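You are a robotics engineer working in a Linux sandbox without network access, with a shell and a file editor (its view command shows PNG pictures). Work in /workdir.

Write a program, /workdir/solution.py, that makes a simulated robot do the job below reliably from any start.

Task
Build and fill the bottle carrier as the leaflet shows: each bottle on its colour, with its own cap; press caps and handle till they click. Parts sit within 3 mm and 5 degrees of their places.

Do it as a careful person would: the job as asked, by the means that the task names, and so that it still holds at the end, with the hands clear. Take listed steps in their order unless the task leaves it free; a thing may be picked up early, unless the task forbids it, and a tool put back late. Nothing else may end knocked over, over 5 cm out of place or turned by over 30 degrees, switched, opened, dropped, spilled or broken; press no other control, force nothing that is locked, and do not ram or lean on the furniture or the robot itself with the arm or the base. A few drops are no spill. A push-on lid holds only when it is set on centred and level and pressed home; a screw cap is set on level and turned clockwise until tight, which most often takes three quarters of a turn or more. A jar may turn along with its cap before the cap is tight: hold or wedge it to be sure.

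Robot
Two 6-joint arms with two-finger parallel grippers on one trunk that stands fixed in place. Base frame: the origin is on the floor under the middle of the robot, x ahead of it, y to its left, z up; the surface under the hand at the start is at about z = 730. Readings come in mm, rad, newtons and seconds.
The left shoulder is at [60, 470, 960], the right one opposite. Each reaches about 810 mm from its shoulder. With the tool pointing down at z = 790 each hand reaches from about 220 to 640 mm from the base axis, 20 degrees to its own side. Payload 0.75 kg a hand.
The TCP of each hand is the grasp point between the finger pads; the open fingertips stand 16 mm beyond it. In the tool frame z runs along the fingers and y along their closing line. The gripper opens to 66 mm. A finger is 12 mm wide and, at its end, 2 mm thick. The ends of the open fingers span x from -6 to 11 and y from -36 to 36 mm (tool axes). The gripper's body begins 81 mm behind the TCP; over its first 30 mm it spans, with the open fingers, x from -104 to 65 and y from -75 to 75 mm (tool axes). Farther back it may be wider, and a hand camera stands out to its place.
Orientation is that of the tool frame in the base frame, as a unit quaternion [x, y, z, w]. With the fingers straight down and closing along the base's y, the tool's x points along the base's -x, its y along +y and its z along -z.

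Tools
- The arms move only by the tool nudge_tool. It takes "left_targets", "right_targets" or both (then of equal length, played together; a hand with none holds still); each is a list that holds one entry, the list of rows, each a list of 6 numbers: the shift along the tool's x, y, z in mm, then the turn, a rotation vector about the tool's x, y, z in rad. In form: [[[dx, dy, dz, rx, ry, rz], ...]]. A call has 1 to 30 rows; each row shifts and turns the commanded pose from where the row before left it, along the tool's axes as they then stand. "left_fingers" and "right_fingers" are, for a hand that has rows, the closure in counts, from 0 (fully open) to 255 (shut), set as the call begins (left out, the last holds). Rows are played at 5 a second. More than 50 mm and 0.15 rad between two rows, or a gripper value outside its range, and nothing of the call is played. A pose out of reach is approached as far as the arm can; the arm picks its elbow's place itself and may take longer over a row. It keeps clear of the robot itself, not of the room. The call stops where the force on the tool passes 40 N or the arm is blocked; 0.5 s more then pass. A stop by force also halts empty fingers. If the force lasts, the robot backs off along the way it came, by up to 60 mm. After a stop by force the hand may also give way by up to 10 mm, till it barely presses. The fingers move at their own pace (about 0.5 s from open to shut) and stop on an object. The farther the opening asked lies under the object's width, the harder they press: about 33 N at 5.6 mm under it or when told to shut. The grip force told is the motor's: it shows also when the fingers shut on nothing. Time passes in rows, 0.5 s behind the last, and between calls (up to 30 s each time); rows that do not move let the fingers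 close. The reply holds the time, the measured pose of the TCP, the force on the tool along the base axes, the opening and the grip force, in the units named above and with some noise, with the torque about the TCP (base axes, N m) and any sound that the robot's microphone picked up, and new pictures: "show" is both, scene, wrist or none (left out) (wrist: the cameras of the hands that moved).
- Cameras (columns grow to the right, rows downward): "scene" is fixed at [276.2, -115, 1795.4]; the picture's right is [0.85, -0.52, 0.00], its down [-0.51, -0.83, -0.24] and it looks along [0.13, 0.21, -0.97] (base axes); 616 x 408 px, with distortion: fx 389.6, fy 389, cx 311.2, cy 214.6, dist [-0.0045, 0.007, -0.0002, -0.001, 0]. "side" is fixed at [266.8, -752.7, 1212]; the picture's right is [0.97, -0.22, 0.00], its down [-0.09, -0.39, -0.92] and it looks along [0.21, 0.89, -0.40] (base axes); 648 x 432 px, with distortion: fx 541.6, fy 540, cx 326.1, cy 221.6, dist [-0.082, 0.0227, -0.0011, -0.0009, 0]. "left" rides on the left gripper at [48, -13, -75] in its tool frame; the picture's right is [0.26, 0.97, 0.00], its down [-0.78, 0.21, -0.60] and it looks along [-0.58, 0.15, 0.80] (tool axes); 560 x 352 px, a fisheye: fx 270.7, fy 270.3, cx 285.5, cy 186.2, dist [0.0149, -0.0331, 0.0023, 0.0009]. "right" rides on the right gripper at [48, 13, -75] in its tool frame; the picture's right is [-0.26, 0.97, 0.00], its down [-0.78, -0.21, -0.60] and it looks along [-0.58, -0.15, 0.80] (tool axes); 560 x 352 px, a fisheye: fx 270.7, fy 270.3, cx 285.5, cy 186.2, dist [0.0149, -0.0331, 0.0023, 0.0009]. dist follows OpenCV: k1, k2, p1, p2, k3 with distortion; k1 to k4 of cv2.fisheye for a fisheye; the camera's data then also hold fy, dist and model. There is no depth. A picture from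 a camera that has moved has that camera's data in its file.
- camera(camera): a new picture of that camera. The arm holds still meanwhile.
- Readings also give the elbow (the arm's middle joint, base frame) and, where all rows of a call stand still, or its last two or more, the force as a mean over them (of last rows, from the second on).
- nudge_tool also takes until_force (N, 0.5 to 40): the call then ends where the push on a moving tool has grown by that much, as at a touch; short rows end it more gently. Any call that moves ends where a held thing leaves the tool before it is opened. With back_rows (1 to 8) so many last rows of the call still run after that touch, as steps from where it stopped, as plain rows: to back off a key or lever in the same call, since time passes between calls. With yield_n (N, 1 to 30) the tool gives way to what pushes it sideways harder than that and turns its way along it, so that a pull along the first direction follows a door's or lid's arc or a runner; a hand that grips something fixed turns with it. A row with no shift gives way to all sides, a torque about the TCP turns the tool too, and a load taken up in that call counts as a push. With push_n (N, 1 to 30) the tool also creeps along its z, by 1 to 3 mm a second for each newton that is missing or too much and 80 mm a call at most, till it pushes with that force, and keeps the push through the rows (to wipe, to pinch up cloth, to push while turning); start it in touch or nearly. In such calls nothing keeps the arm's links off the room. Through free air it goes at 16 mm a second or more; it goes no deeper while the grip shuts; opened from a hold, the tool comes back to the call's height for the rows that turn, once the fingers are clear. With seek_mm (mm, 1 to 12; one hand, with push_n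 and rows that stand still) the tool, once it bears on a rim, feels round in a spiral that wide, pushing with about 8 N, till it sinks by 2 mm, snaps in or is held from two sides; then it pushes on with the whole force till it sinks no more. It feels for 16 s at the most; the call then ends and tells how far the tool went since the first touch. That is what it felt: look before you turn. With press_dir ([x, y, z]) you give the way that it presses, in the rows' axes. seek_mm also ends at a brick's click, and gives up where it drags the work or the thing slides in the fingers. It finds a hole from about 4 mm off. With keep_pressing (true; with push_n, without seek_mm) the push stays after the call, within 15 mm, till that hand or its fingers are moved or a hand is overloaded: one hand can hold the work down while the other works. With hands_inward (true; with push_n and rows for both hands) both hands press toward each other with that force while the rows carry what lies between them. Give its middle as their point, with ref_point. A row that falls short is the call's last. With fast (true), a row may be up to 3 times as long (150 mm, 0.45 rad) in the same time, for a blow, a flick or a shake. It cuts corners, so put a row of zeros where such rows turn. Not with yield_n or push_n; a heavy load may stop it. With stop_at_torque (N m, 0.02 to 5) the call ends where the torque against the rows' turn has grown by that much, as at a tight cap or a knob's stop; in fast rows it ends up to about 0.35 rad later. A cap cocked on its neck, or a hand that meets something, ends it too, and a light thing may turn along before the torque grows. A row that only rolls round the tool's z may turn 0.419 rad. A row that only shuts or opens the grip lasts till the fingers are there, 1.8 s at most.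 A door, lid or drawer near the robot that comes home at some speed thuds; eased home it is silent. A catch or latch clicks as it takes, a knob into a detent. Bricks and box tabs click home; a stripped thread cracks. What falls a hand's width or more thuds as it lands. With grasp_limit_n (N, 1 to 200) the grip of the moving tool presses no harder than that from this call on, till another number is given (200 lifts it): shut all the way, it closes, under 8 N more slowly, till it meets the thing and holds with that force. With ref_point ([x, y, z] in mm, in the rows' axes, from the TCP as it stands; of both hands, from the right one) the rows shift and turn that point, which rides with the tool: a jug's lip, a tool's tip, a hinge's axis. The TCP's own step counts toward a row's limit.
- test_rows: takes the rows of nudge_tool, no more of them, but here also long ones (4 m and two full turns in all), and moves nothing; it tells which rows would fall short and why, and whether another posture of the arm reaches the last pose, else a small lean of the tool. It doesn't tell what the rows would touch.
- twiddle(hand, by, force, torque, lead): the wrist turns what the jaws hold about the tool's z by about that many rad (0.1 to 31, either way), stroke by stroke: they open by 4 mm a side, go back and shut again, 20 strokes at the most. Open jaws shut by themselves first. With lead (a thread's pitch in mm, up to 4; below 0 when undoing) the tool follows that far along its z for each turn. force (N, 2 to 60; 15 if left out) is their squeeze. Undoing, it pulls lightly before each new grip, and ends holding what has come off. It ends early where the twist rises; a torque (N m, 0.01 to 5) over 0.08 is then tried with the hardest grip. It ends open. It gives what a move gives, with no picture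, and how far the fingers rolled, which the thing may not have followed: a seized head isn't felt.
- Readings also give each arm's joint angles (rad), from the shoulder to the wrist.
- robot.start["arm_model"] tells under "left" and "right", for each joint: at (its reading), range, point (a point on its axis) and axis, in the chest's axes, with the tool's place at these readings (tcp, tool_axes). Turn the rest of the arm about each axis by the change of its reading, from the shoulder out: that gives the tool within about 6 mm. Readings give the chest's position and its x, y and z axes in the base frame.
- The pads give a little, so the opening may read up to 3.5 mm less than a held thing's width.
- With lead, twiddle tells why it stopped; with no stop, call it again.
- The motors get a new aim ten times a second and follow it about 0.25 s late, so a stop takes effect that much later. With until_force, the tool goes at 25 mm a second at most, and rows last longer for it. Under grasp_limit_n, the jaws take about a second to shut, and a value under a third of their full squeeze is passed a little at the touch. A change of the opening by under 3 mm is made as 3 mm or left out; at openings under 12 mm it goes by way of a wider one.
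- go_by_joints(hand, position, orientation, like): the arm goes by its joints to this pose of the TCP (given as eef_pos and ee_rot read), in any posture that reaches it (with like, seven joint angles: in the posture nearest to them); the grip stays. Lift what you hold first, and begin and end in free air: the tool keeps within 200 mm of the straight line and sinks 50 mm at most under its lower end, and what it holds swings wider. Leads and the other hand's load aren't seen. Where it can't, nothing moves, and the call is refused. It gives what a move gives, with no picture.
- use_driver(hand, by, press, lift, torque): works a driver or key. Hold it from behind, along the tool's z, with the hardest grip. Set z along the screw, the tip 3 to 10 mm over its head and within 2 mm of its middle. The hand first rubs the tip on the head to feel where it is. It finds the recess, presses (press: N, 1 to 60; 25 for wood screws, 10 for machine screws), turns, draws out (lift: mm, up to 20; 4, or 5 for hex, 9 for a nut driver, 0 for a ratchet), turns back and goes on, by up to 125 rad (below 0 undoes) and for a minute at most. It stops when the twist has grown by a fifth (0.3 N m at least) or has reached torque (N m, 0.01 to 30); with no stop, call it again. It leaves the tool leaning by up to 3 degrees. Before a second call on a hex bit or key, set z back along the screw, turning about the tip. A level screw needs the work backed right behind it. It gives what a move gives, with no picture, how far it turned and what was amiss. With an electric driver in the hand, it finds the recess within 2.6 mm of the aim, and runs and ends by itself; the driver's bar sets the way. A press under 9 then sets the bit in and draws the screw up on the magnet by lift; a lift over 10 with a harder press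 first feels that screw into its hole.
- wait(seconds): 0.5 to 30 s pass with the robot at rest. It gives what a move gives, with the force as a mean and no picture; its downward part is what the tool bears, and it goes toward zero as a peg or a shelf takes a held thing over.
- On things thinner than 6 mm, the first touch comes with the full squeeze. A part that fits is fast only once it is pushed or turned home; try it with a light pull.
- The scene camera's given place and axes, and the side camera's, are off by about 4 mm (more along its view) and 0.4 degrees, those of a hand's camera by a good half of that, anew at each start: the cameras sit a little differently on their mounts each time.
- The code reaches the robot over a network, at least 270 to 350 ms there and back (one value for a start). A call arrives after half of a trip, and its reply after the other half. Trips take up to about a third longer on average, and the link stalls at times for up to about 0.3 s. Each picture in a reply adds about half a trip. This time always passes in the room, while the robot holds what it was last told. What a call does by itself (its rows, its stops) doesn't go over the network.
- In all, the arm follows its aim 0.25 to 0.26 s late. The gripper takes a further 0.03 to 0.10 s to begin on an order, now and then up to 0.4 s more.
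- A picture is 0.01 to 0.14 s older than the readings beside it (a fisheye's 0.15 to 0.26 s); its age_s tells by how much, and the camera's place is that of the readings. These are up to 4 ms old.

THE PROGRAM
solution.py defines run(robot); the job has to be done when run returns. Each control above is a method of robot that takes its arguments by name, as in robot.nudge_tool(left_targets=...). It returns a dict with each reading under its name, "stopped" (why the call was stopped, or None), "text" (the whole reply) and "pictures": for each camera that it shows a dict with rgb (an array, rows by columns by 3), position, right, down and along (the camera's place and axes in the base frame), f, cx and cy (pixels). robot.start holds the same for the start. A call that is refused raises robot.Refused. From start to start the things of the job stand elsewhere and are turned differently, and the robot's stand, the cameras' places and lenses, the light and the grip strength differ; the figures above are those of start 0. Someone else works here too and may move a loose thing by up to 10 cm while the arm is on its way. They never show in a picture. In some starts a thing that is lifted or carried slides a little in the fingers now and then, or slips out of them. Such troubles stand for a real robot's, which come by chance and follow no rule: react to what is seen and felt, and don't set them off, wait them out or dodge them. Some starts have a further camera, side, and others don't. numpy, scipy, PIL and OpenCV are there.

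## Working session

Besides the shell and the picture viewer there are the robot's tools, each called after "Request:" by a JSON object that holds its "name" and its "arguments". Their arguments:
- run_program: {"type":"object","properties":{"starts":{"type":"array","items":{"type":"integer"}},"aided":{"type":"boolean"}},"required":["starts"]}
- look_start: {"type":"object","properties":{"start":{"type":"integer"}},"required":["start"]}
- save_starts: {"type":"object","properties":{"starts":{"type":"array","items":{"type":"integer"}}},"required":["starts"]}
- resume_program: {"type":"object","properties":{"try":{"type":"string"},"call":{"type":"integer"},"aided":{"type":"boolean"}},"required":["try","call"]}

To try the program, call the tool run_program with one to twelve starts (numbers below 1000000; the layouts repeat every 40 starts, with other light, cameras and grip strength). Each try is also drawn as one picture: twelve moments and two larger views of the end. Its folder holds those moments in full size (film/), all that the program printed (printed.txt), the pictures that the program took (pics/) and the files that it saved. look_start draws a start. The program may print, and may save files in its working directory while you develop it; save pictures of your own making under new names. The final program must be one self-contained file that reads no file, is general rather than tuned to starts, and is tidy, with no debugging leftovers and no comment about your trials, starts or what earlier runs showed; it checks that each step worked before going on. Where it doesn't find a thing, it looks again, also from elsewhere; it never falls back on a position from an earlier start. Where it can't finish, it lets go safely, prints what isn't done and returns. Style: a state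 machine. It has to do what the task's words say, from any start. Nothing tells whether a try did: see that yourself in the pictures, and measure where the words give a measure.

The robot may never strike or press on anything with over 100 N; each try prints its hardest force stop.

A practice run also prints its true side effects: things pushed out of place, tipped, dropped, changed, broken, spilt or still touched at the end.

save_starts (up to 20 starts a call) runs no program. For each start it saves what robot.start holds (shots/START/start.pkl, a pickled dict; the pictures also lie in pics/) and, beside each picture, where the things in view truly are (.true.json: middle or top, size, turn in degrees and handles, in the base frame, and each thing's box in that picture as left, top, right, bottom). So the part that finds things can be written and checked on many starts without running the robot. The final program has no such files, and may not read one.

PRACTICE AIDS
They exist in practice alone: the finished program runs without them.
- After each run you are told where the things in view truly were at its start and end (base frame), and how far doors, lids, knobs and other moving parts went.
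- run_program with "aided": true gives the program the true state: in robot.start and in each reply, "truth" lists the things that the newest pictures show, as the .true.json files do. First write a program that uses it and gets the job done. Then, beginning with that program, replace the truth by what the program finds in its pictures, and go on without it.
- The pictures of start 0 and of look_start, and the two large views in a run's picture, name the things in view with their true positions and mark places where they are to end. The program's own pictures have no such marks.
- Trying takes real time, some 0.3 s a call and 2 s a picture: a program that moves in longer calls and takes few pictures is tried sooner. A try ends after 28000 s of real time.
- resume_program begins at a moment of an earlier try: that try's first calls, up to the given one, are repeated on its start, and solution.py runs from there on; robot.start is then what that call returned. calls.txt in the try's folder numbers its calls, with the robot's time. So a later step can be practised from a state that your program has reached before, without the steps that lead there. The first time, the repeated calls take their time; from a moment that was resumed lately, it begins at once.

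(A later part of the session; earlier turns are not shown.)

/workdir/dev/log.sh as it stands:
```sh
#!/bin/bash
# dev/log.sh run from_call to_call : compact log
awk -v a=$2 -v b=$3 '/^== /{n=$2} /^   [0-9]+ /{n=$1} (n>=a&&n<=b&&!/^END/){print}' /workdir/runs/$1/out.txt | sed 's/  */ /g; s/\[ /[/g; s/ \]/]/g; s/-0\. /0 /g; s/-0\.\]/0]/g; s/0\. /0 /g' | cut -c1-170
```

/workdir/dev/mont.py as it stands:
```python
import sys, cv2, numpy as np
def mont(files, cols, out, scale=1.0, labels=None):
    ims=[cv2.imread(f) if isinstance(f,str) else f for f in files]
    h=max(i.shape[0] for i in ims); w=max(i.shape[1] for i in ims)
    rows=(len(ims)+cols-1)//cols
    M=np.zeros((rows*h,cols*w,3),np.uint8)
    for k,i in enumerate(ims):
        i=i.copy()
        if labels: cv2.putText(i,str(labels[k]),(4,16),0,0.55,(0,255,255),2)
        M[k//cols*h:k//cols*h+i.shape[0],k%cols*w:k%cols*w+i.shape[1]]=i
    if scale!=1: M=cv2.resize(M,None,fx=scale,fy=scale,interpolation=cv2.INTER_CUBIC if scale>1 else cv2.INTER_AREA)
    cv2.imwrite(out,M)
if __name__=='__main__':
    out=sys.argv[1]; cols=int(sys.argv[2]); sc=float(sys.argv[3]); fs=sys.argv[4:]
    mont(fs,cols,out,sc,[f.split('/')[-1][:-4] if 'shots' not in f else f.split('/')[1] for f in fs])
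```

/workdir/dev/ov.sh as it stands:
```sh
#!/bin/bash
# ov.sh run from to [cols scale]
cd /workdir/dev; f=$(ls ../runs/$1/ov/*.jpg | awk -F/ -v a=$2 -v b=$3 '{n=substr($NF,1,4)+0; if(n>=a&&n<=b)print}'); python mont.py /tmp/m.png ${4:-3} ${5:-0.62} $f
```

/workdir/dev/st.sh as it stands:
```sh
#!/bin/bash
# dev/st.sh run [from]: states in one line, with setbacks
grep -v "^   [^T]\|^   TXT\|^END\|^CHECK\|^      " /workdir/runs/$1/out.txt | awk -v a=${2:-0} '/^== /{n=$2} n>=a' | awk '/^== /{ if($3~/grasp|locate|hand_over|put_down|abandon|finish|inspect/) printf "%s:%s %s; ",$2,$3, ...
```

```bash
cd /workdir; cat src/*.py > solution.py; dev/st.sh 038_start62; dev/st.sh 038_start59; n=$(grep "grasp name plate" runs/038_start62/out.txt | head -1 | awk '{print $2}'); dev/log.sh 038_start62 $n $((n+60))
```

```text
93:grasp lon; 125:grasp sho; 157:grasp sho; 189:grasp nam; <release: the name plate is not where it was left> 218:locate nam; 
62:grasp lon; 97:grasp sho; 135:grasp sho; 165:grasp nam; 197:grasp gre; 
== 189 check short divider t=404 real=376 cpu=32
CHECK short divider True False [0.1 0 -0.9 0 0.1 0] 
== 189 choose short divider t=404 real=376 cpu=32
== 189 grasp name plate t=404 real=376 cpu=32
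 191 r fingers 150 w 26.9 F 0.1
 192 r t414 to [495. -352. 872.] err [1.1 1.1 0.1] 0.5d F [6. 3. -1.] 
 obs name plate 0193r q=0.87 [0.6 1. -0.1 -0.2 0.2 -0.2]
 194 r t417 to [497. -358. 819.] err [0.4 1.5 1.5] 0.5d F [0 0 1.] 
 obs name plate 0195r q=1.00 [0.5 -0.1 -0.1 -0.1 0.5 0]
 196 r t419 to [497. -360 797.] err [-0.8 -0.2 -0.7] 0.5d F [0 1. 2.] 
 197 r fingers 254 w 2.9 F 27.9
 198 r t422 to [496. -361. 836.] err [-0.6 0.3 0.7] 0.2d F [0 0 -4.] 
== 198 carry name plate t=422 real=389 cpu=32
 200 r t430 to [370 11. 876.] err [-1.2 0.6 -1.3] 0.4d F [-5. -7. -1.] 
 202 l t439 to [228. 93. 956.] err [0.1 0.8 1.] 0.4d F [1. -1. 2.] 
 obs short divider 0204l q=0.96 [-0.1 0 0.1 0 0 0]
 obs long divider 0204l q=0.89 [-0.1 -0.1 0 0 0 0.]
 obs short divider 0204l q=0.90 [0 0 0 -0.1 0 0]
 obs purple cap 0204l q=1.00 [0 0 0 0 0 0.]
 obs short divider 0205r q=0.96 [0.2 0 0 -0.1 0 0]
 obs long divider 0205r q=1.00 [0 -0.1 0 0 0 0.]
 obs short divider 0205r q=1.00 [0.1 0 0 0 0 0.]
 obs carrier 0204l+0205r q=0.90 [0 -0.1 0 0 0 -0.1]
 obs name plate 0204l+0205r q=0.75 [-0.2 -0.5 1.3 -0.3 -0.4 0.6]
 obs name plate 0204l+0205r q=0.71 [0 0.4 1.8 -0.2 -0.5 2.6]
 obs name plate 0204l+0205r q=0.74 [0 0.6 1.9 -0.2 -0.5 2.9]
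 206 r t444 to [381. 28. 838.] err [0.3 0.7 1.] 0.4d F [-3. -3. 1.] [-1.1 -3.8 39.9]
 obs short divider 0207l q=0.95 [0 0 0 0 0 0]
 obs long divider 0207l q=0.90 [0 -0.1 0 0 0 0.1]
 obs short divider 0207l q=0.89 [0 0 0 0 0 0.]
 obs purple cap 0207l q=1.00 [0.1 0 0 0 0 0.]
 obs short divider 0208r q=1.00 [0.1 0.2 0 0 0 0]
 obs long divider 0208r q=1.00 [0 -0.1 0 0 0 0.]
 obs short divider 0208r q=1.00 [0.1 0.1 0 0 0 0.]
 obs green cap 0208r q=0.95 [0.2 0 -0.1 0 0 0]
 obs carrier 0207l+0208r q=0.90 [0.1 -0.1 0 0 0 -0.1]
 obs name plate 0207l+0208r q=0.85 [-0.1 -0.4 -0.4 -0.2 0.2 -0.4]
== 208 insert name plate t=444 real=417 cpu=34
 209 r t447 to [375. 28. 834.] err [3.9 -1.2 2.2] 0.7d F [8. 9. -1.] [-2.9 -2.3 36.2]
 210 r t448 to [375. 28. 834.] err [0.9 -0.5 1.7] 0.9d F [1. 2. -2.] [-2.1 1. 35.6]
 211 r t449 to [375. 28. 825.] err [1.3 1. 7.] 1.2d F [4. 6. 1.] [-0.3 0.6 31.8]
 212 r t450 to [375. 28. 825.] err [1.3 -0.5 5.7] 1.1d F [-2. -5. -1.] 4 [-2. 0.7 30.5]
 213 r t451 to [375. 28. 825.] err [1.2 -0.7 5.8] 1.1d F [-1. -5. 0] 8 [-2.2 0.8 30.6]
 214 r t452 to [375. 28. 830.] err [1.2 -0.1 3.3] 1.3d F [6. 7. 0] [-1.5 1. 33.9]
== 214 release name plate t=452 real=427 cpu=35
 215 r fingers 193 w 15.8 F 0.0
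 216 r t456 to [363. 7. 894.] err [-0.6 0.4 -1.2] 0.3d F [6. 8. -1.] 
 obs short divider 0217l q=0.91 [0 0 0 0 0 0]
 obs long divider 0217l q=0.89 [-0.1 -0.1 0 0 0 0.]
 obs short divider 0217l q=0.90 [0 0.1 0 0.1 0 0]
 obs purple cap 0217l q=1.00 [0 0 0 0 0 0.]
 obs short divider 0218r q=0.97 [0.1 0 0 0 0 0]
 obs long divider 0218r q=1.00 [0 0 0 0 0 0.]
 obs short divider 0218r q=0.92 [0 0 0 0 0 0]
 obs purple cap 0218r q=0.39 REJ 
 obs carrier 0217l+0218r q=0.90 [0.1 0 0 0 0 -0.1]
 obs name plate 0217l+0218r q=0.53 [0.9 -0.7 -0.3 -5.3 1.1 1.6]
 obs name plate 0217l+0218r q=0.40 [1.1 2.2 -2.5 -2.2 -2.3 1.4]
 obs name plate 0217l+0218r q=0.53 [0 1.4 -18.3 0 2.2 0.9]
 obs name plate 0217l+0218r q=0.55 [-11.8 -7.5 -20.6 -9.5 27. -9.]
release: the name plate is not where it was left
== 218 recover name plate t=456 real=434 cpu=36
== 218 locate name plate t=456 real=434 cpu=36
 220 r t468 to [300 -330 1000.] err [0.3 0 0.5] 0.1d F [3. 2. 0.] 
 221 l t472 to [327. 116. 970.] err [-1.3 -0.1 -0.8] 0.3d F [-3. 3. -1.] 
 222 r t477 to [299. -123. 979.] err [-0.7 -0.8 0] 0.6d F [-2. -2. 0] 
 223 r fingers 0 w 65.9 F 0.1
 obs long divider 0224l q=0.88 [-0.1 0.1 0 0 0 0.1]
 obs carrier 0224l q=0.91 [0.1 0 0 0 0 0]
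 obs short divider 0224l q=0.99 [-0.1 0 0 0 0 0]
 obs short divider 0224l q=0.97 [0 0.1 0 0.1 0 0.]
 obs long divider 0225r q=1.00 [0 0 0 0 0 0.]
 obs carrier 0225r q=0.94 [0 0 0 0 0 0]
 obs short divider 0225r q=0.91 [0 0 0 0 0 0]
 obs short divider 0225r q=0.95 [0 0 0 0 0 0]
 obs carrier 0224l q=0.93 [0.1 -0.1 0 0 0 -0.1]
 obs long divider 0224l q=0.85 [0 -0.1 0 0 0 0.2]
 obs short divider 0224l q=0.97 [0 0.1 0 0 0 0.1]
 obs short divider 0224l q=0.99 [0 0.1 0 0 0 0]
 obs name plate 0224l q=0.63 [4.2 1.7 -2. -6.8 3.4 1.]
 obs name plate 0224l q=0.62 [6.1 4.7 -0.2 -3.8 1.9 3.4]
 obs handle 0224l q=0.89 [0.1 -0.1 0 -0.1 0 0.]
 obs red bottle 0224l q=0.78 [0.1 -0.1 0 0 0 0.]
 obs red bottle 0224l q=0.78 [0.5 -0.1 0 0 0 0]
 obs orange bottle 0224l q=0.83 [0.5 0 0 0 0 0.]
 obs yellow bottle 0224l q=0.87 [0 -0.1 0 0 0 0]
 obs green bottle 0224l q=0.70 [0.1 0 0 0 0 0.]
 obs green bottle 0224l q=0.67 [1.1 0.6 0 0 0 0.]
 obs blue bottle 0224l q=0.74 [0.6 0.2 0.1 0 0 0]
 obs blue bottle 0224l q=0.79 [2.4 1.1 0 0 0 0.]
 obs purple bottle 0224l q=0.87 [0 0.2 -0.1 0 0 0]
 obs red cap 0224l q=1.00 [0 0 0 0 0 0.]
 obs orange cap 0224l q=1.00 [-0.1 -0.1 0 0 0 0]
 obs yellow cap 0224l q=1.00 [0 -0.2 -0.2 0 0 0]
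 obs blue cap 0224l q=1.00 [0 0.1 0 0 0 0.]
 obs purple cap 0224l q=0.83 [0.1 0 0 0 0 0.]
 obs carrier 0225r q=0.94 [0 0 0 0 0 0]
 obs long divider 0225r q=1.00 [0 -0.1 0 0 0 0.]
 obs short divider 0225r q=0.93 [0.1 0.2 0 0.2 0 0]
 obs short divider 0225r q=0.91 [-0.1 0 0 0 0 0]
 obs name plate 0225r q=0.60 [-0.9 -1. -1.5 -0.4 0.5 -0.6]
 obs name plate 0225r q=0.60 [2. -2.4 0.7 0.3 0.1 -1.6]
 obs handle 0225r q=0.91 [-0.1 0 0 0 -0.1 0.]
 obs red bottle 0225r q=0.81 [0.1 0 0 0 0 0]
 obs orange bottle 0225r q=0.95 [0.2 -0.1 -0.1 0 0 0.]
 obs yellow bottle 0225r q=0.89 [0 0 0 0 0 0]
 obs green bottle 0225r q=0.87 [0 0 0 0 0 0.]
 obs blue bottle 0225r q=0.88 [-0.1 0.1 0 0 0 0]
 obs purple bottle 0225r q=0.69 [0 -0.1 -0.1 0 0 0]
 obs purple bottle 0225r q=0.74 [-1.2 -1.2 0 0 0 0.]
 obs red cap 0225r q=1.00 [0.1 -0.1 0 0 0 0.]
 obs orange cap 0225r q=0.98 [0.1 0 0 0 0 0]
 obs yellow cap 0225r q=0.98 [0.2 0 0 0 0 0]
 obs green cap 0225r q=0.96 [0.1 0 0 0 0 0.]
 obs blue cap 0225r q=1.00 [0.1 0 0 0 0 0.]
 obs name plate 0224l+0225r q=0.52 [0.2 0 -0.2 0 0.1 -0.1]
 obs name plate 0224l+0225r q=0.56 [5.2 -1.2 -1.8 3.4 -5.8 -6.6]
 obs name plate 0224l+0225r q=0.53 [-1. -1.3 0.6 -3.6 2.3 0.4]
 obs name plate 0224l+0225r q=0.63 [6.1 -0.3 -0.7 -0.4 -9.7 0.9]
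 obs name plate 0224l+0225r q=0.59 [0.2 -0.3 0.1 -0.5 -0.4 0.]
 obs name plate 0224l+0225r q=0.55 [5.8 4.5 4.8 1.8 -3.8 1.6]
 obs name plate 0224l+0225r q=0.54 [0.4 0.7 -4.4 1.4 -0.3 -0.5]
 obs name plate 0224l+0225r q=0.41 REJ 
 obs name plate 0224l+0225r q=0.44 REJ 
 obs name plate 0224l+0225r q=0.44 REJ 
 obs name plate 0224l+0225r q=0.40 REJ 
 obs name plate 0224l+0225r q=0.73 [5.6 2. -3.9 -4.6 3.7 4.1]
 obs name plate 0224l+0225r q=0.72 [0.1 -0.2 -0.3 -0.3 0.3 0]
 obs name plate 0224l+0225r q=0.73 [-6.8 6.1 0.5 3.8 2.2 -6.1]
 obs name plate 0224l+0225r q=0.73 [-1. 0.1 -1.2 0 1.4 0.2]
 obs name plate 0224l+0225r q=0.43 REJ 
 obs name plate 0224l+0225r q=0.42 REJ 
 obs name plate 0224l+0225r q=0.56 [-1.9 5. -2.3 1.3 3.9 -0.9]
 obs name plate 0224l+0225r q=0.50 [-0.3 0.3 0.2 -0.2 0.2 0.4]
 obs name plate 0224l+0225r q=0.44 REJ 
 obs name plate 0224l+0225r q=0.50 [-2.9 -13.3 10.7 5. -0.9 -6.2]
 obs name plate 0224l+0225r q=0.36 REJ 
 obs name plate 0224l+0225r q=0.36 REJ 
 obs name plate 0224l+0225r q=0.32 REJ 
 obs name plate 0224l+0225r q=0.50 [-4.1 -22.7 4.3 -6.6 -3.8 12.9]
 obs name plate 0224l+0225r q=0.36 REJ 
 obs name plate 0224l+0225r q=0.32 REJ 
 obs name plate 0224l+0225r q=0.34 REJ 
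 obs name plate 0224l+0225r q=0.35 REJ 
 obs name plate 0224l+0225r q=0.31 REJ 
 obs name plate 0224l+0225r q=0.28 REJ 
 obs name plate 0224l+0225r q=0.41 REJ 
 obs name plate 0224l+0225r q=0.37 REJ 
 obs name plate 0224l+0225r q=0.64 [6.9 2.4 -9.7 -8.4 -3.9 -2.2]
 obs name plate 0224l+0225r q=0.72 [0 0 -0.2 -0.8 -0.6 1.3]
 obs name plate 0224l+0225r q=0.72 [1.2 8. -2.9 -8.3 -2.4 -4.1]
 obs name plate 0224l+0225r q=0.72 [0.9 0.1 -0.5 0.7 -0.1 -0.8]
 obs name plate 0224l+0225r q=0.48 [-2.5 6.8 13.8 1. 1.8 -3.3]
 obs name plate 0224l+0225r q=0.48 [-0.7 0.8 1. 0.9 1. -0.9]
 obs name plate 0224l+0225r q=0.48 [-0.6 2.1 5.2 -0.5 0.1 1.8]
 obs name plate 0224l+0225r q=0.48 [0.2 0.8 1. 1. 0.2 -0.4]
 obs name plate 0224l+0225r q=0.56 [-6.8 1. -0.7 0.3 -2.2 -3.]
 obs name plate 0224l+0225r q=0.52 [-0.2 0.1 0.1 0.3 -0.2 0.]
 obs name plate 0224l+0225r q=0.48 [5.6 3.4 10.3 2.3 11.7 -3.6]
 obs name plate 0224l+0225r q=0.61 [7. -0.1 0.1 -0.1 -5.3 0.4]
 obs name plate 0224l+0225r q=0.71 [17.2 2.9 -14.5 5.9 -6.6 7.7]
 obs name plate 0224l+0225r q=0.76 [3.6 -3.6 -3.1 0.1 -2.8 -0.4]
 obs name plate 0224l+0225r q=0.48 [-2.4 0.3 -1.8 -1.1 3.9 -1.2]
 obs name plate 0224l+0225r q=0.44 REJ 
 obs name plate 0224l q=0.41 [0.2 0 -0.1 0 -0.1 0.]
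 obs name plate 0224l q=0.40 [0.6 0.2 -1.8 0.3 -0.4 0.1]
 obs name plate 0224l+0225r q=0.70 [3.8 8.7 -13.4 -7.7 -3.1 -5.4]
 obs name plate 0224l+0225r q=0.74 [0.3 -0.1 -1.2 -0.3 -0.2 -0.2]
 obs name plate 0224l+0225r q=0.59 [9.8 4.5 -2.3 -2. -3.5 -9.3]
 obs name plate 0224l+0225r q=0.56 [0.5 0.3 -0.5 0.4 1. -0.1]
 obs name plate 0224l+0225r q=0.54 [-5. -1.3 -0.1 -3.2 -5. 2.9]
 obs name plate 0224l+0225r q=0.53 [-0.4 -0.1 0 0.2 -0.2 0.1]
 obs name plate 0224l+0225r q=0.43 REJ 
 obs name plate 0224l+0225r q=0.43 REJ 
 obs name plate 0224l+0225r q=0.48 [-3.8 3.4 5.5 -0.9 4.7 -1.1]
 obs name plate 0224l+0225r q=0.52 [-1.6 -0.2 -0.7 0 0.9 -0.3]
 obs name plate 0224l+0225r q=0.52 [-2. 5.8 5. 2.6 4. -1.8]
 obs name plate 0224l+0225r q=0.50 [-0.1 -0.1 0.8 0 -0.2 0.3]
 obs name plate 0224l+0225r q=0.37 REJ 
 obs name plate 0224l+0225r q=0.38 REJ 
 obs name plate 0224l+0225r q=0.46 [-1.8 5.4 -5.5 2. 2.4 0.4]
 obs name plate 0224l+0225r q=0.46 [-0.2 -0.7 -0.7 -0.7 0.4 0.8]
 obs name plate 0224l+0225r q=0.53 [5.4 2.6 -0.3 2.1 -2.3 -0.6]
 obs name plate 0224l+0225r q=0.50 [0 0.4 0.6 0.5 -1. 0.3]
 obs name plate 0224l+0225r q=0.67 [1.5 -3. -3. -4.9 -0.7 15.8]
 obs name plate 0224l+0225r q=0.65 [0.1 -0.5 0.6 0.6 1.2 1.6]
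 obs name plate 0224l+0225r q=0.39 REJ 
 obs name plate 0224l+0225r q=0.44 REJ 
 obs name plate 0224l+0225r q=0.64 [6.2 -4. -4.7 -12.7 -4.7 -0.7]
 obs name plate 0224l+0225r q=0.53 [0.3 -0.4 -1. -3.5 1.1 1.2]
 obs name plate 0224l+0225r q=0.67 [-5.5 2.1 5.1 12.6 2.3 -3.1]
 obs name plate 0224l+0225r q=0.65 [-1.2 0.1 0.5 0.2 1. -0.2]
 obs name plate 0224l+0225r q=0.61 [8.1 4. -7.7 -7. -1.4 2.8]
 obs name plate 0224l+0225r q=0.61 [-0.7 0.3 -0.7 0 0.8 0.5]
 obs name plate 0224l+0225r q=0.41 REJ 
 obs name plate 0224l+0225r q=0.38 REJ 
 obs name plate 0224l+0225r q=0.73 [5.8 5.2 -10.3 -9.3 -4.6 1.5]
 obs name plate 0224l+0225r q=0.70 [0.3 -0.3 -0.7 -0.3 -0.2 -0.3]
 obs name plate 0224l+0225r q=0.56 [11.5 -4.4 6.5 -0.3 -3.6 2.7]
 obs name plate 0224l+0225r q=0.56 [0.8 -0.2 0.1 -0.2 0.4 -0.1]
 obs name plate 0224l+0225r q=0.52 [-8.9 2.2 7.5 1.9 6.4 -2.6]
 obs name plate 0224l+0225r q=0.53 [-0.1 0.4 0.3 0.9 -0.1 -0.5]
 obs name plate 0224l+0225r q=0.55 [-7.4 -4.4 -6.2 1. -3.3 0.5]
 obs name plate 0224l+0225r q=0.58 [-0.4 -0.2 -0.1 0.3 -0.5 0]
 obs name plate 0224l+0225r q=0.55 [-6.8 0.1 0.1 0.7 -3.2 -4.6]
 obs name plate 0224l+0225r q=0.55 [-0.6 -0.1 -0.2 -0.1 0.2 0.]
 obs name plate 0224l+0225r q=0.51 [6.3 -2.7 -6.9 3.2 -6.2 8.7]
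 obs name plate 0224l+0225r q=0.61 [0.4 -0.2 1.9 -0.1 -0.3 -0.1]
 obs name plate 0224l+0225r q=0.58 [16.1 1.2 -9. -0.9 -1.6 0.8]
 obs name plate 0224l+0225r q=0.57 [1.3 0.1 -0.1 -0.3 -0.9 -0.7]
 obs name plate 0224l+0225r q=0.56 [9.6 -0.1 -11.1 0.2 -1.2 -5.9]
 obs name plate 0224l+0225r q=0.54 [-0.4 0 -0.4 0 0 -0.9]
 obs red bottle 0224l q=0.78 [0 0 0 0 0 0]
 obs red bottle 0224l q=0.77 [-0.1 -0.1 0 0 0 0.]
 obs red bottle 0225r q=0.78 [0 0 0 0 0 0]
 obs red bottle 0225r q=0.81 [0.3 0.4 0 0 0 0.]
 obs orange bottle 0224l q=0.83 [0.3 0.1 0 0 0 0.]
 obs orange bottle 0225r q=0.95 [0.1 -0.1 0 0 0 0]
 obs yellow bottle 0224l q=0.85 [0 -0.1 0 0 0 0.]
 obs yellow bottle 0225r q=0.85 [0.1 0 0 0 0 0.]
 obs green bottle 0224l q=0.67 [0.2 0 0 0 0 0.]
 obs green bottle 0224l q=0.65 [1. 0.6 0 0 0 0.]
 obs green bottle 0225r q=0.89 [0 0.1 0 0 0 0.]
 obs blue bottle 0224l q=0.79 [0.5 0.2 0.1 0 0 0]
 obs blue bottle 0224l q=0.84 [1.7 0.7 0 0 0 0.]
 obs blue bottle 0225r q=0.89 [-0.1 0.1 0 0 0 0]
 obs purple bottle 0224l q=0.92 [0.1 0.2 0 0 0 0]
 obs purple bottle 0225r q=0.67 [-0.1 0 0 0 0 0.]
 obs purple bottle 0225r q=0.69 [-0.9 -0.9 0 0 0 0]
 obs red cap 0224l q=1.00 [0 0.1 0 0 0 0]
 obs red cap 0225r q=1.00 [0.1 -0.1 0 0 0 0]
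 obs orange cap 0224l q=1.00 [-0.1 -0.1 0 0 0 0.]
 obs orange cap 0225r q=1.00 [0.1 0 0 0 0 0.]
 obs yellow cap 0224l q=1.00 [-0.1 0 -0.1 0 0 0.]
 obs yellow cap 0225r q=0.98 [0.2 0 0 0 0 0]
 obs green cap 0225r q=0.96 [0.1 0 0 0 0 0.]
 obs blue cap 0224l q=1.00 [-0.1 0 0 0 0 0.]
 obs blue cap 0225r q=1.00 [0.1 0 0 0 0 0.]
 obs purple cap 0224l q=0.83 [0 0 0 0 0 0]
 obs handle 0224l q=0.89 [0.1 -0.1 0 -0.1 0 0.1]
 obs handle 0225r q=0.90 [0 0 0 0 0 0.]
 226 r t513 to [300 -330 1000.] err [0.4 -0.8 -0.4] 0.3d F [3. 2. -1.] 
 227 l t519 to [527. 143. 864.] err [-1.3 -0.2 -1.6] 0.4d F [-6. 6. 0] 
 229 r t527 to [462. -7. 1008.] err [-1.4 -0.6 -1.3] 0.8d F [-6. -6. -2.] 
 obs yellow bottle 0230l q=0.83 [-0.7 0.2 0 0 0 0]
 obs red cap 0230l q=0.90 [-0.3 0.2 0 0 0 0.]
 obs orange cap 0230l q=1.00 [-0.1 0.1 0 0 0 0]
 obs green bottle 0230l q=0.68 REJ 
 obs yellow bottle 0231r q=0.81 [0.1 0.1 0 0 0 0]
 obs purple cap 0231r q=0.80 [-0.1 -0.1 0 0 0 0]
 obs red cap 0231r q=1.00 [0 -0.1 0 0 0 0.]
 obs orange cap 0231r q=1.00 [0 -0.1 0 0 0 0]
 obs name plate 0230l+0231r q=0.47 [6.8 -7.4 0.1 -3. -3.6 -6.8]
 obs name plate 0230l+0231r q=0.54 [0.2 -0.8 0.5 -1.4 0.1 -1.9]
 obs name plate 0230l+0231r q=0.34 REJ 
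 obs name plate 0230l+0231r q=0.41 REJ 
 obs name plate 0230l+0231r q=0.37 REJ 
 obs name plate 0230l+0231r q=0.37 REJ 
 obs name plate 0230l+0231r q=0.66 [1.2 1.1 0.1 0.3 3.1 1.]
 obs name plate 0230l+0231r q=0.66 [0.4 0.1 0 0 -0.2 0.1]
 obs name plate 0230l+0231r q=0.70 [1.3 2.1 -3. -1.2 0.4 -6.6]
 obs name plate 0230l+0231r q=0.70 [0.5 0.3 -0.6 0.1 0 0.]
 obs name plate 0230l+0231r q=0.64 [1.9 1.9 -1.7 1.3 -0.5 -1.5]
 obs name plate 0230l+0231r q=0.66 [2.2 1.3 -0.3 1. -1.1 0.2]
 obs name plate 0230l+0231r q=0.69 [4.7 1. 2.5 -4.9 -5.5 3.8]
 obs name plate 0230l+0231r q=0.66 [1.8 -0.4 0.5 -2.7 -2.2 -1.9]
 obs name plate 0230l+0231r q=0.66 [-10.9 0.4 5.9 -2.9 6.1 0]
 obs name plate 0230l+0231r q=0.69 [-0.4 0 0.4 -0.6 -0.1 0.1]
 obs name plate 0230l+0231r q=0.66 [-0.9 0.6 0.6 -4.5 5.5 0.7]
 obs name plate 0230l+0231r q=0.67 [0 0.1 0.2 -0.1 0.2 0.2]
 obs name plate 0230l+0231r q=0.62 [3.5 6.1 -9.3 5.4 4.4 2.]
 obs name plate 0230l+0231r q=0.61 [-0.6 0.9 -1.3 0.7 0.2 0.7]
 obs name plate 0230l+0231r q=0.63 [11.4 0.5 -15.9 -2.2 -4.1 -6.3]
 obs name plate 0230l+0231r q=0.67 [1.5 1.5 -1.4 1.5 -0.9 -0.2]
 obs name plate 0230l+0231r q=0.75 [9.6 -1.1 -15. -6. -2.9 1.9]
 obs name plate 0230l+0231r q=0.79 [0.5 0.1 -0.7 0.1 -0.3 0.]
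 obs name plate 0230l+0231r q=0.64 [-11.2 0.1 9.4 4.7 -0.7 -4.8]
 obs name plate 0230l+0231r q=0.67 [-0.5 0.3 0.7 0.5 0 -0.1]
 obs name plate 0230l+0231r q=0.69 [-9.1 1.7 13.8 1.4 4.3 -5.7]
 obs name plate 0230l+0231r q=0.65 [-1.2 0.3 2.2 0.6 2.1 0.7]
 obs name plate 0230l+0231r q=0.65 [-2.4 0.3 3.1 -6. -1.2 -0.1]
 obs name plate 0230l+0231r q=0.67 [-0.1 0 0.2 -0.2 -0.4 0]
 obs name plate 0230l+0231r q=0.57 [-10.9 -3.3 -8. 2.1 -6.3 0.2]
 obs name plate 0230l+0231r q=0.67 [0 -3.7 0.2 -3.7 -2.3 -0.8]
 obs name plate 0230l+0231r q=0.69 [-5.3 -4.7 -0.6 1.4 -1.7 4.4]
 obs name plate 0230l+0231r q=0.70 [-0.6 0 2.4 0.2 0.2 0.]
 obs name plate 0230l+0231r q=0.56 [4.1 3.6 -5.1 1.5 -2.7 1.]
 obs name plate 0230l+0231r q=0.63 [0.8 0.2 -1.7 -0.5 0.1 1.4]
 obs name plate 0230l+0231r q=0.68 [14.4 1.6 11.4 3.4 -4.6 -4.]
 obs name plate 0230l+0231r q=0.74 [3.4 -0.1 -0.7 -0.2 -2.7 0.3]
 obs name plate 0230l+0231r q=0.57 [14.6 -0.6 12.2 1. -1.7 -10.4]
 obs name plate 0230l+0231r q=0.55 [0.9 -0.2 1.2 0.1 -1. -0.8]
 obs name plate 0230l+0231r q=0.62 [15.9 1.9 13.3 3.3 -5.3 -3.2]
 obs name plate 0230l+0231r q=0.81 [2.6 0.8 1.9 0.3 -1.8 1.]
 obs name plate 0230l+0231r q=0.69 [-11.6 -0.3 -6.3 -2.9 -0.8 2.6]
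 obs name plate 0230l+0231r q=0.68 [-1. 0.8 -0.1 -0.1 0.2 -2.2]
 obs name plate 0230l+0231r q=0.65 [-4.2 1.7 -5.8 2.7 -3.3 -1.3]
 obs name plate 0230l+0231r q=0.67 [0.6 -0.2 -0.5 -0.1 -0.9 0]
 obs name plate 0230l+0231r q=0.67 [-11.2 1.2 -8.3 0.4 3.4 0.2]
 obs name plate 0230l+0231r q=0.71 [-0.1 1.1 -2.5 0.2 -1.6 -0.9]
 obs name plate 0230l+0231r q=0.81 [14.4 0.7 9.8 5. -1.9 -9.9]
 obs name plate 0230l+0231r q=0.81 [0.5 0 0.8 0.1 -0.4 -0.1]
 obs name plate 0230l+0231r q=0.74 [9.2 -3.2 -8. -2.1 6.1 5.]
 obs name plate 0230l+0231r q=0.75 [1.2 -0.1 1.8 -0.1 0.6 0.2]
 obs name plate 0230l+0231r q=0.72 [3.8 -6.8 -8.6 -4.4 4.6 -4.2]
 obs name plate 0230l+0231r q=0.75 [-0.1 -0.2 -0.5 -0.1 0.6 -0.4]
 233 r t567 to [300 -330 1000.] err [0.9 1.2 0.3] 0.4d F [3. 2. 1.] 
 234 l t568 to [527. 139. 864.] err [-0.5 0.5 -1.2] 0.2d F [-5. 4. 0] 
 236 r t577 to [462. -7. 1008.] err [-1.1 -0.6 -0.2] 0.4d F [-5. -7. -2.] 
 obs yellow bottle 0237l q=0.85 [-0.1 0 0 0 0 0]
 obs red cap 0237l q=0.92 [0 0.1 0 0 0 0.]
 obs orange cap 0237l q=0.98 [0 0 0 0 0 0]
 obs green bottle 0237l q=0.69 REJ 
 obs yellow bottle 0238r q=0.65 REJ 
 obs purple cap 0238r q=0.79 [0 0 0 0 0 0.]
 obs red cap 0238r q=1.00 [0 0 0 0 0 0]
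 obs orange cap 0238r q=1.00 [0 0 0 0 0 0]
 obs name plate 0237l+0238r q=0.65 [0.4 0.5 -2.5 -0.7 1.6 -1.1]
 obs name plate 0237l+0238r q=0.63 [14.5 -0.3 -3.8 -5.2 8. -1.2]
 obs name plate 0237l+0238r q=0.73 [25.6 -1.8 -12.5 -2.3 10.3 -4.3]
 240 r t588 to [300 -330 1000.] err [0.3 0.3 0.9] 0.2d F [3. 2. 1.] 
 241 l t593 to [580 201. 899.] err [0.7 1.1 -0.2] 0.4d F [-8. 4. -1.] 
 243 r t602 to [462. -7. 1008.] err [-1.8 0.9 -0.8] 0.5d F [-6. -6. -2.] 
 obs yellow bottle 0244l q=0.90 [0 -0.1 0 0 0 0.]
 obs purple bottle 0244l q=0.95 [0 -0.2 0 0 0 0.]
 obs green bottle 0244l q=0.85 [-0.1 -0.1 0 0 0 0]
 obs red cap 0244l q=0.96 [0 0 0 0 0 0.]
 obs yellow bottle 0245r q=0.74 [0 0 0 0 0 0.]
 obs purple cap 0245r q=0.84 [0 0 0 0 0 0.]
 obs red cap 0245r q=1.00 [0 0 0 0 0 0]
 obs green bottle 0245r q=0.68 REJ 
 obs name plate 0244l+0245r q=0.37 [5.7 4.7 -2.8 -2.5 1.8 -6.5]
 obs name plate 0244l+0245r q=0.54 [-1.8 7.3 7.2 -6.1 -0.4 -3.7]
 obs name plate 0244l+0245r q=0.76 [13.6 2.1 25.6 -15.2 14.4 -6.2]
 247 r t612 to [300 -330 1000.] err [-1. 0 0.5] 0.1d F [4. 2. 1.] 
 248 l t619 to [273. 45. 970.] err [0 0.5 0.3] 0.2d F [2. -7. 1.] 
 249 r t623 to [299. -123. 979.] err [-1.2 -1.4 1.5] 0.4d F [-2. -3. 0] 
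 obs short divider 0250l q=1.00 [0 -0.1 0 0 0 0.1]
 obs short divider 0250l q=0.95 [0 0.1 0 0.1 0 0]
 obs long divider 0250l q=0.87 [0 0 0 0 0 0.]
 obs carrier 0250l q=0.94 [0 0 0 0 0 0]
 obs long divider 0251r q=0.99 [0.1 0 0 0 0 0.]
 obs carrier 0251r q=0.93 [0 0 0 0 0 0]
 obs short divider 0251r q=0.93 [0 0.1 0 0 0 0]
 obs short divider 0251r q=0.83 [0 0 0 0 0 0]
 obs carrier 0250l q=0.94 [0 0 0 0 0 0]
 obs long divider 0250l q=0.95 [0 0 0 0 0 0.1]
 obs short divider 0250l q=0.96 [0 0 0 0 0 0]
 obs short divider 0250l q=1.00 [0.1 0 0 0 0 0.1]
 obs yellow bottle 0250l q=0.87 [0 -0.1 0 0 0 0]
 obs green bottle 0250l q=0.87 [0.1 0 0 0 0 0.]
 obs purple bottle 0250l q=0.91 [0.1 0 0 0 0 0.]
 obs red cap 0250l q=1.00 [0.1 0 0 0 0 0]
 obs purple cap 0250l q=1.00 [0 -0.1 0 0 0 0.]
 obs carrier 0251r q=0.94 [0 0 0 0 0 0]
 obs long divider 0251r q=0.99 [0.1 0 0 0 0 0]
 obs short divider 0251r q=0.98 [0.1 0 0 0 0 0]
 obs short divider 0251r q=0.79 [0.1 0 0 0 0 0]
 obs short divider 0251r q=0.85 [1.9 -0.1 0 0 0 -0.1]
 obs handle 0251r q=0.90 [-0.1 0 0 0 0 0.]
 obs red bottle 0251r q=0.83 [-0.1 0 0 0 0 0.]
 obs orange bottle 0251r q=0.93 [0.1 0 0 0 0 0.]
 obs yellow bottle 0251r q=0.85 [0 0 0 0 0 0.]
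 obs green bottle 0251r q=0.82 [0 0 0 0 0 0.]
 obs blue bottle 0251r q=0.90 [-0.1 0.1 0 0 0 0]
 obs purple bottle 0251r q=0.66 [0 0 0 0 0 0]
 obs purple bottle 0251r q=0.65 [-0.1 0.6 0 0 0 0]
 obs red cap 0251r q=1.00 [0.2 -0.1 0 0 0 0]
 obs orange cap 0251r q=0.96 [0.1 0 0 0 0 0]
 obs yellow cap 0251r q=1.00 [0.1 0 0 0 0 0]
 obs green cap 0251r q=0.94 [0.1 0 0 0 0 0.]
 obs blue cap 0251r q=1.00 [0.1 0.1 0 0 0 0]
 obs name plate 0250l+0251r q=0.56 [0 3.5 -3.2 2.9 0.4 1.7]
 obs name plate 0250l+0251r q=0.53 [0 0 -0.2 -0.1 0.1 0.2]
 obs name plate 0250l+0251r q=0.54 [-0.5 5.9 -2.2 1.6 -3.5 0.6]
 obs name plate 0250l+0251r q=0.58 [0.3 0 -0.3 0.2 -0.2 0.]
 obs name plate 0250l+0251r q=0.58 [-7.2 1. -7.6 1.6 3.1 3.]
 obs name plate 0250l+0251r q=0.62 [-0.4 0.9 -0.2 1.1 0.3 0.2]
 obs name plate 0250l+0251r q=0.64 [-1.2 5.4 -3.6 5.1 2.8 -9.2]
 obs name plate 0250l+0251r q=0.61 [0.5 1.1 0.5 1.9 -0.1 -1.2]
 obs name plate 0250l+0251r q=0.57 [2.2 8.9 -9.5 -4.4 9. -1.2]
 obs name plate 0250l+0251r q=0.59 [1.1 -1.1 -2.2 -3.9 1.9 1.]
 obs name plate 0250l+0251r q=0.62 [-1.3 -2.3 -6.6 -1.3 1.9 8.4]
 obs name plate 0250l+0251r q=0.63 [-0.6 -0.3 0.8 -0.2 1.7 -0.1]
 obs name plate 0250l+0251r q=0.61 [-14.5 4.4 16.6 -1.3 0.5 -1.]
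 obs name plate 0250l+0251r q=0.71 [0.2 0.1 1.9 -0.4 -1.3 0.2]
 obs name plate 0250l+0251r q=0.59 [12.2 0.7 -1.7 -6.6 -5.1 6.1]
 obs name plate 0250l+0251r q=0.57 [0 -1.4 0.7 -1.2 0.8 1.5]
 obs name plate 0250l+0251r q=0.65 [0.4 1.7 2.5 -9.5 -0.3 1.6]
 obs name plate 0250l+0251r q=0.63 [-0.1 -0.1 -0.1 -1.9 1. -0.5]
 obs name plate 0250l+0251r q=0.65 [9.4 -5.9 1.4 -1.9 3.2 4.1]
 obs name plate 0250l+0251r q=0.62 [2.3 -1.1 -0.5 -1.3 -1.1 -0.5]
 obs name plate 0250l+0251r q=0.71 [3.6 0.5 -1.2 4.2 11.9 -7.8]
 obs name plate 0250l+0251r q=0.63 [0.5 0 0 0.1 0.5 0.1]
 obs name plate 0250l+0251r q=0.58 [-3.2 -3.3 -10.5 1.8 6.8 26.6]
 obs name plate 0250l+0251r q=0.59 [1.7 -1.1 -3.7 -1.1 1.9 1.3]
 obs name plate 0250l+0251r q=0.63 [3.7 4.2 2.1 2.6 -3.3 3.6]
 obs name plate 0250l+0251r q=0.65 [0.3 0.1 -0.2 0.2 -0.4 0]
 obs name plate 0250l+0251r q=0.59 [1.1 -0.8 0.3 -3. -3.1 5.7]
 obs name plate 0250l+0251r q=0.60 [-0.6 0.5 1.2 0.3 0.5 -1.4]
 obs name plate 0250l+0251r q=0.66 [7.8 8.5 -5.2 -3. 0.5 -5.4]
 obs name plate 0250l+0251r q=0.64 [-0.4 0.5 0.1 1. 0.3 -2.9]
 obs name plate 0250l+0251r q=0.56 [-3.5 -12.2 5.9 -15.4 11.1 -5.5]
 obs name plate 0250l+0251r q=0.61 [-0.4 -1.2 -0.5 0.2 0 -2.3]
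 obs name plate 0250l+0251r q=0.59 [10 11.8 -8.2 -2.4 5.7 0.7]
 obs name plate 0250l+0251r q=0.63 [-0.7 0.1 -0.4 -0.9 1.2 0.6]
```

```bash
cd /workdir; dev/ov.sh 038_start62 204 218 2 1.0
```

```text
(no output)
```

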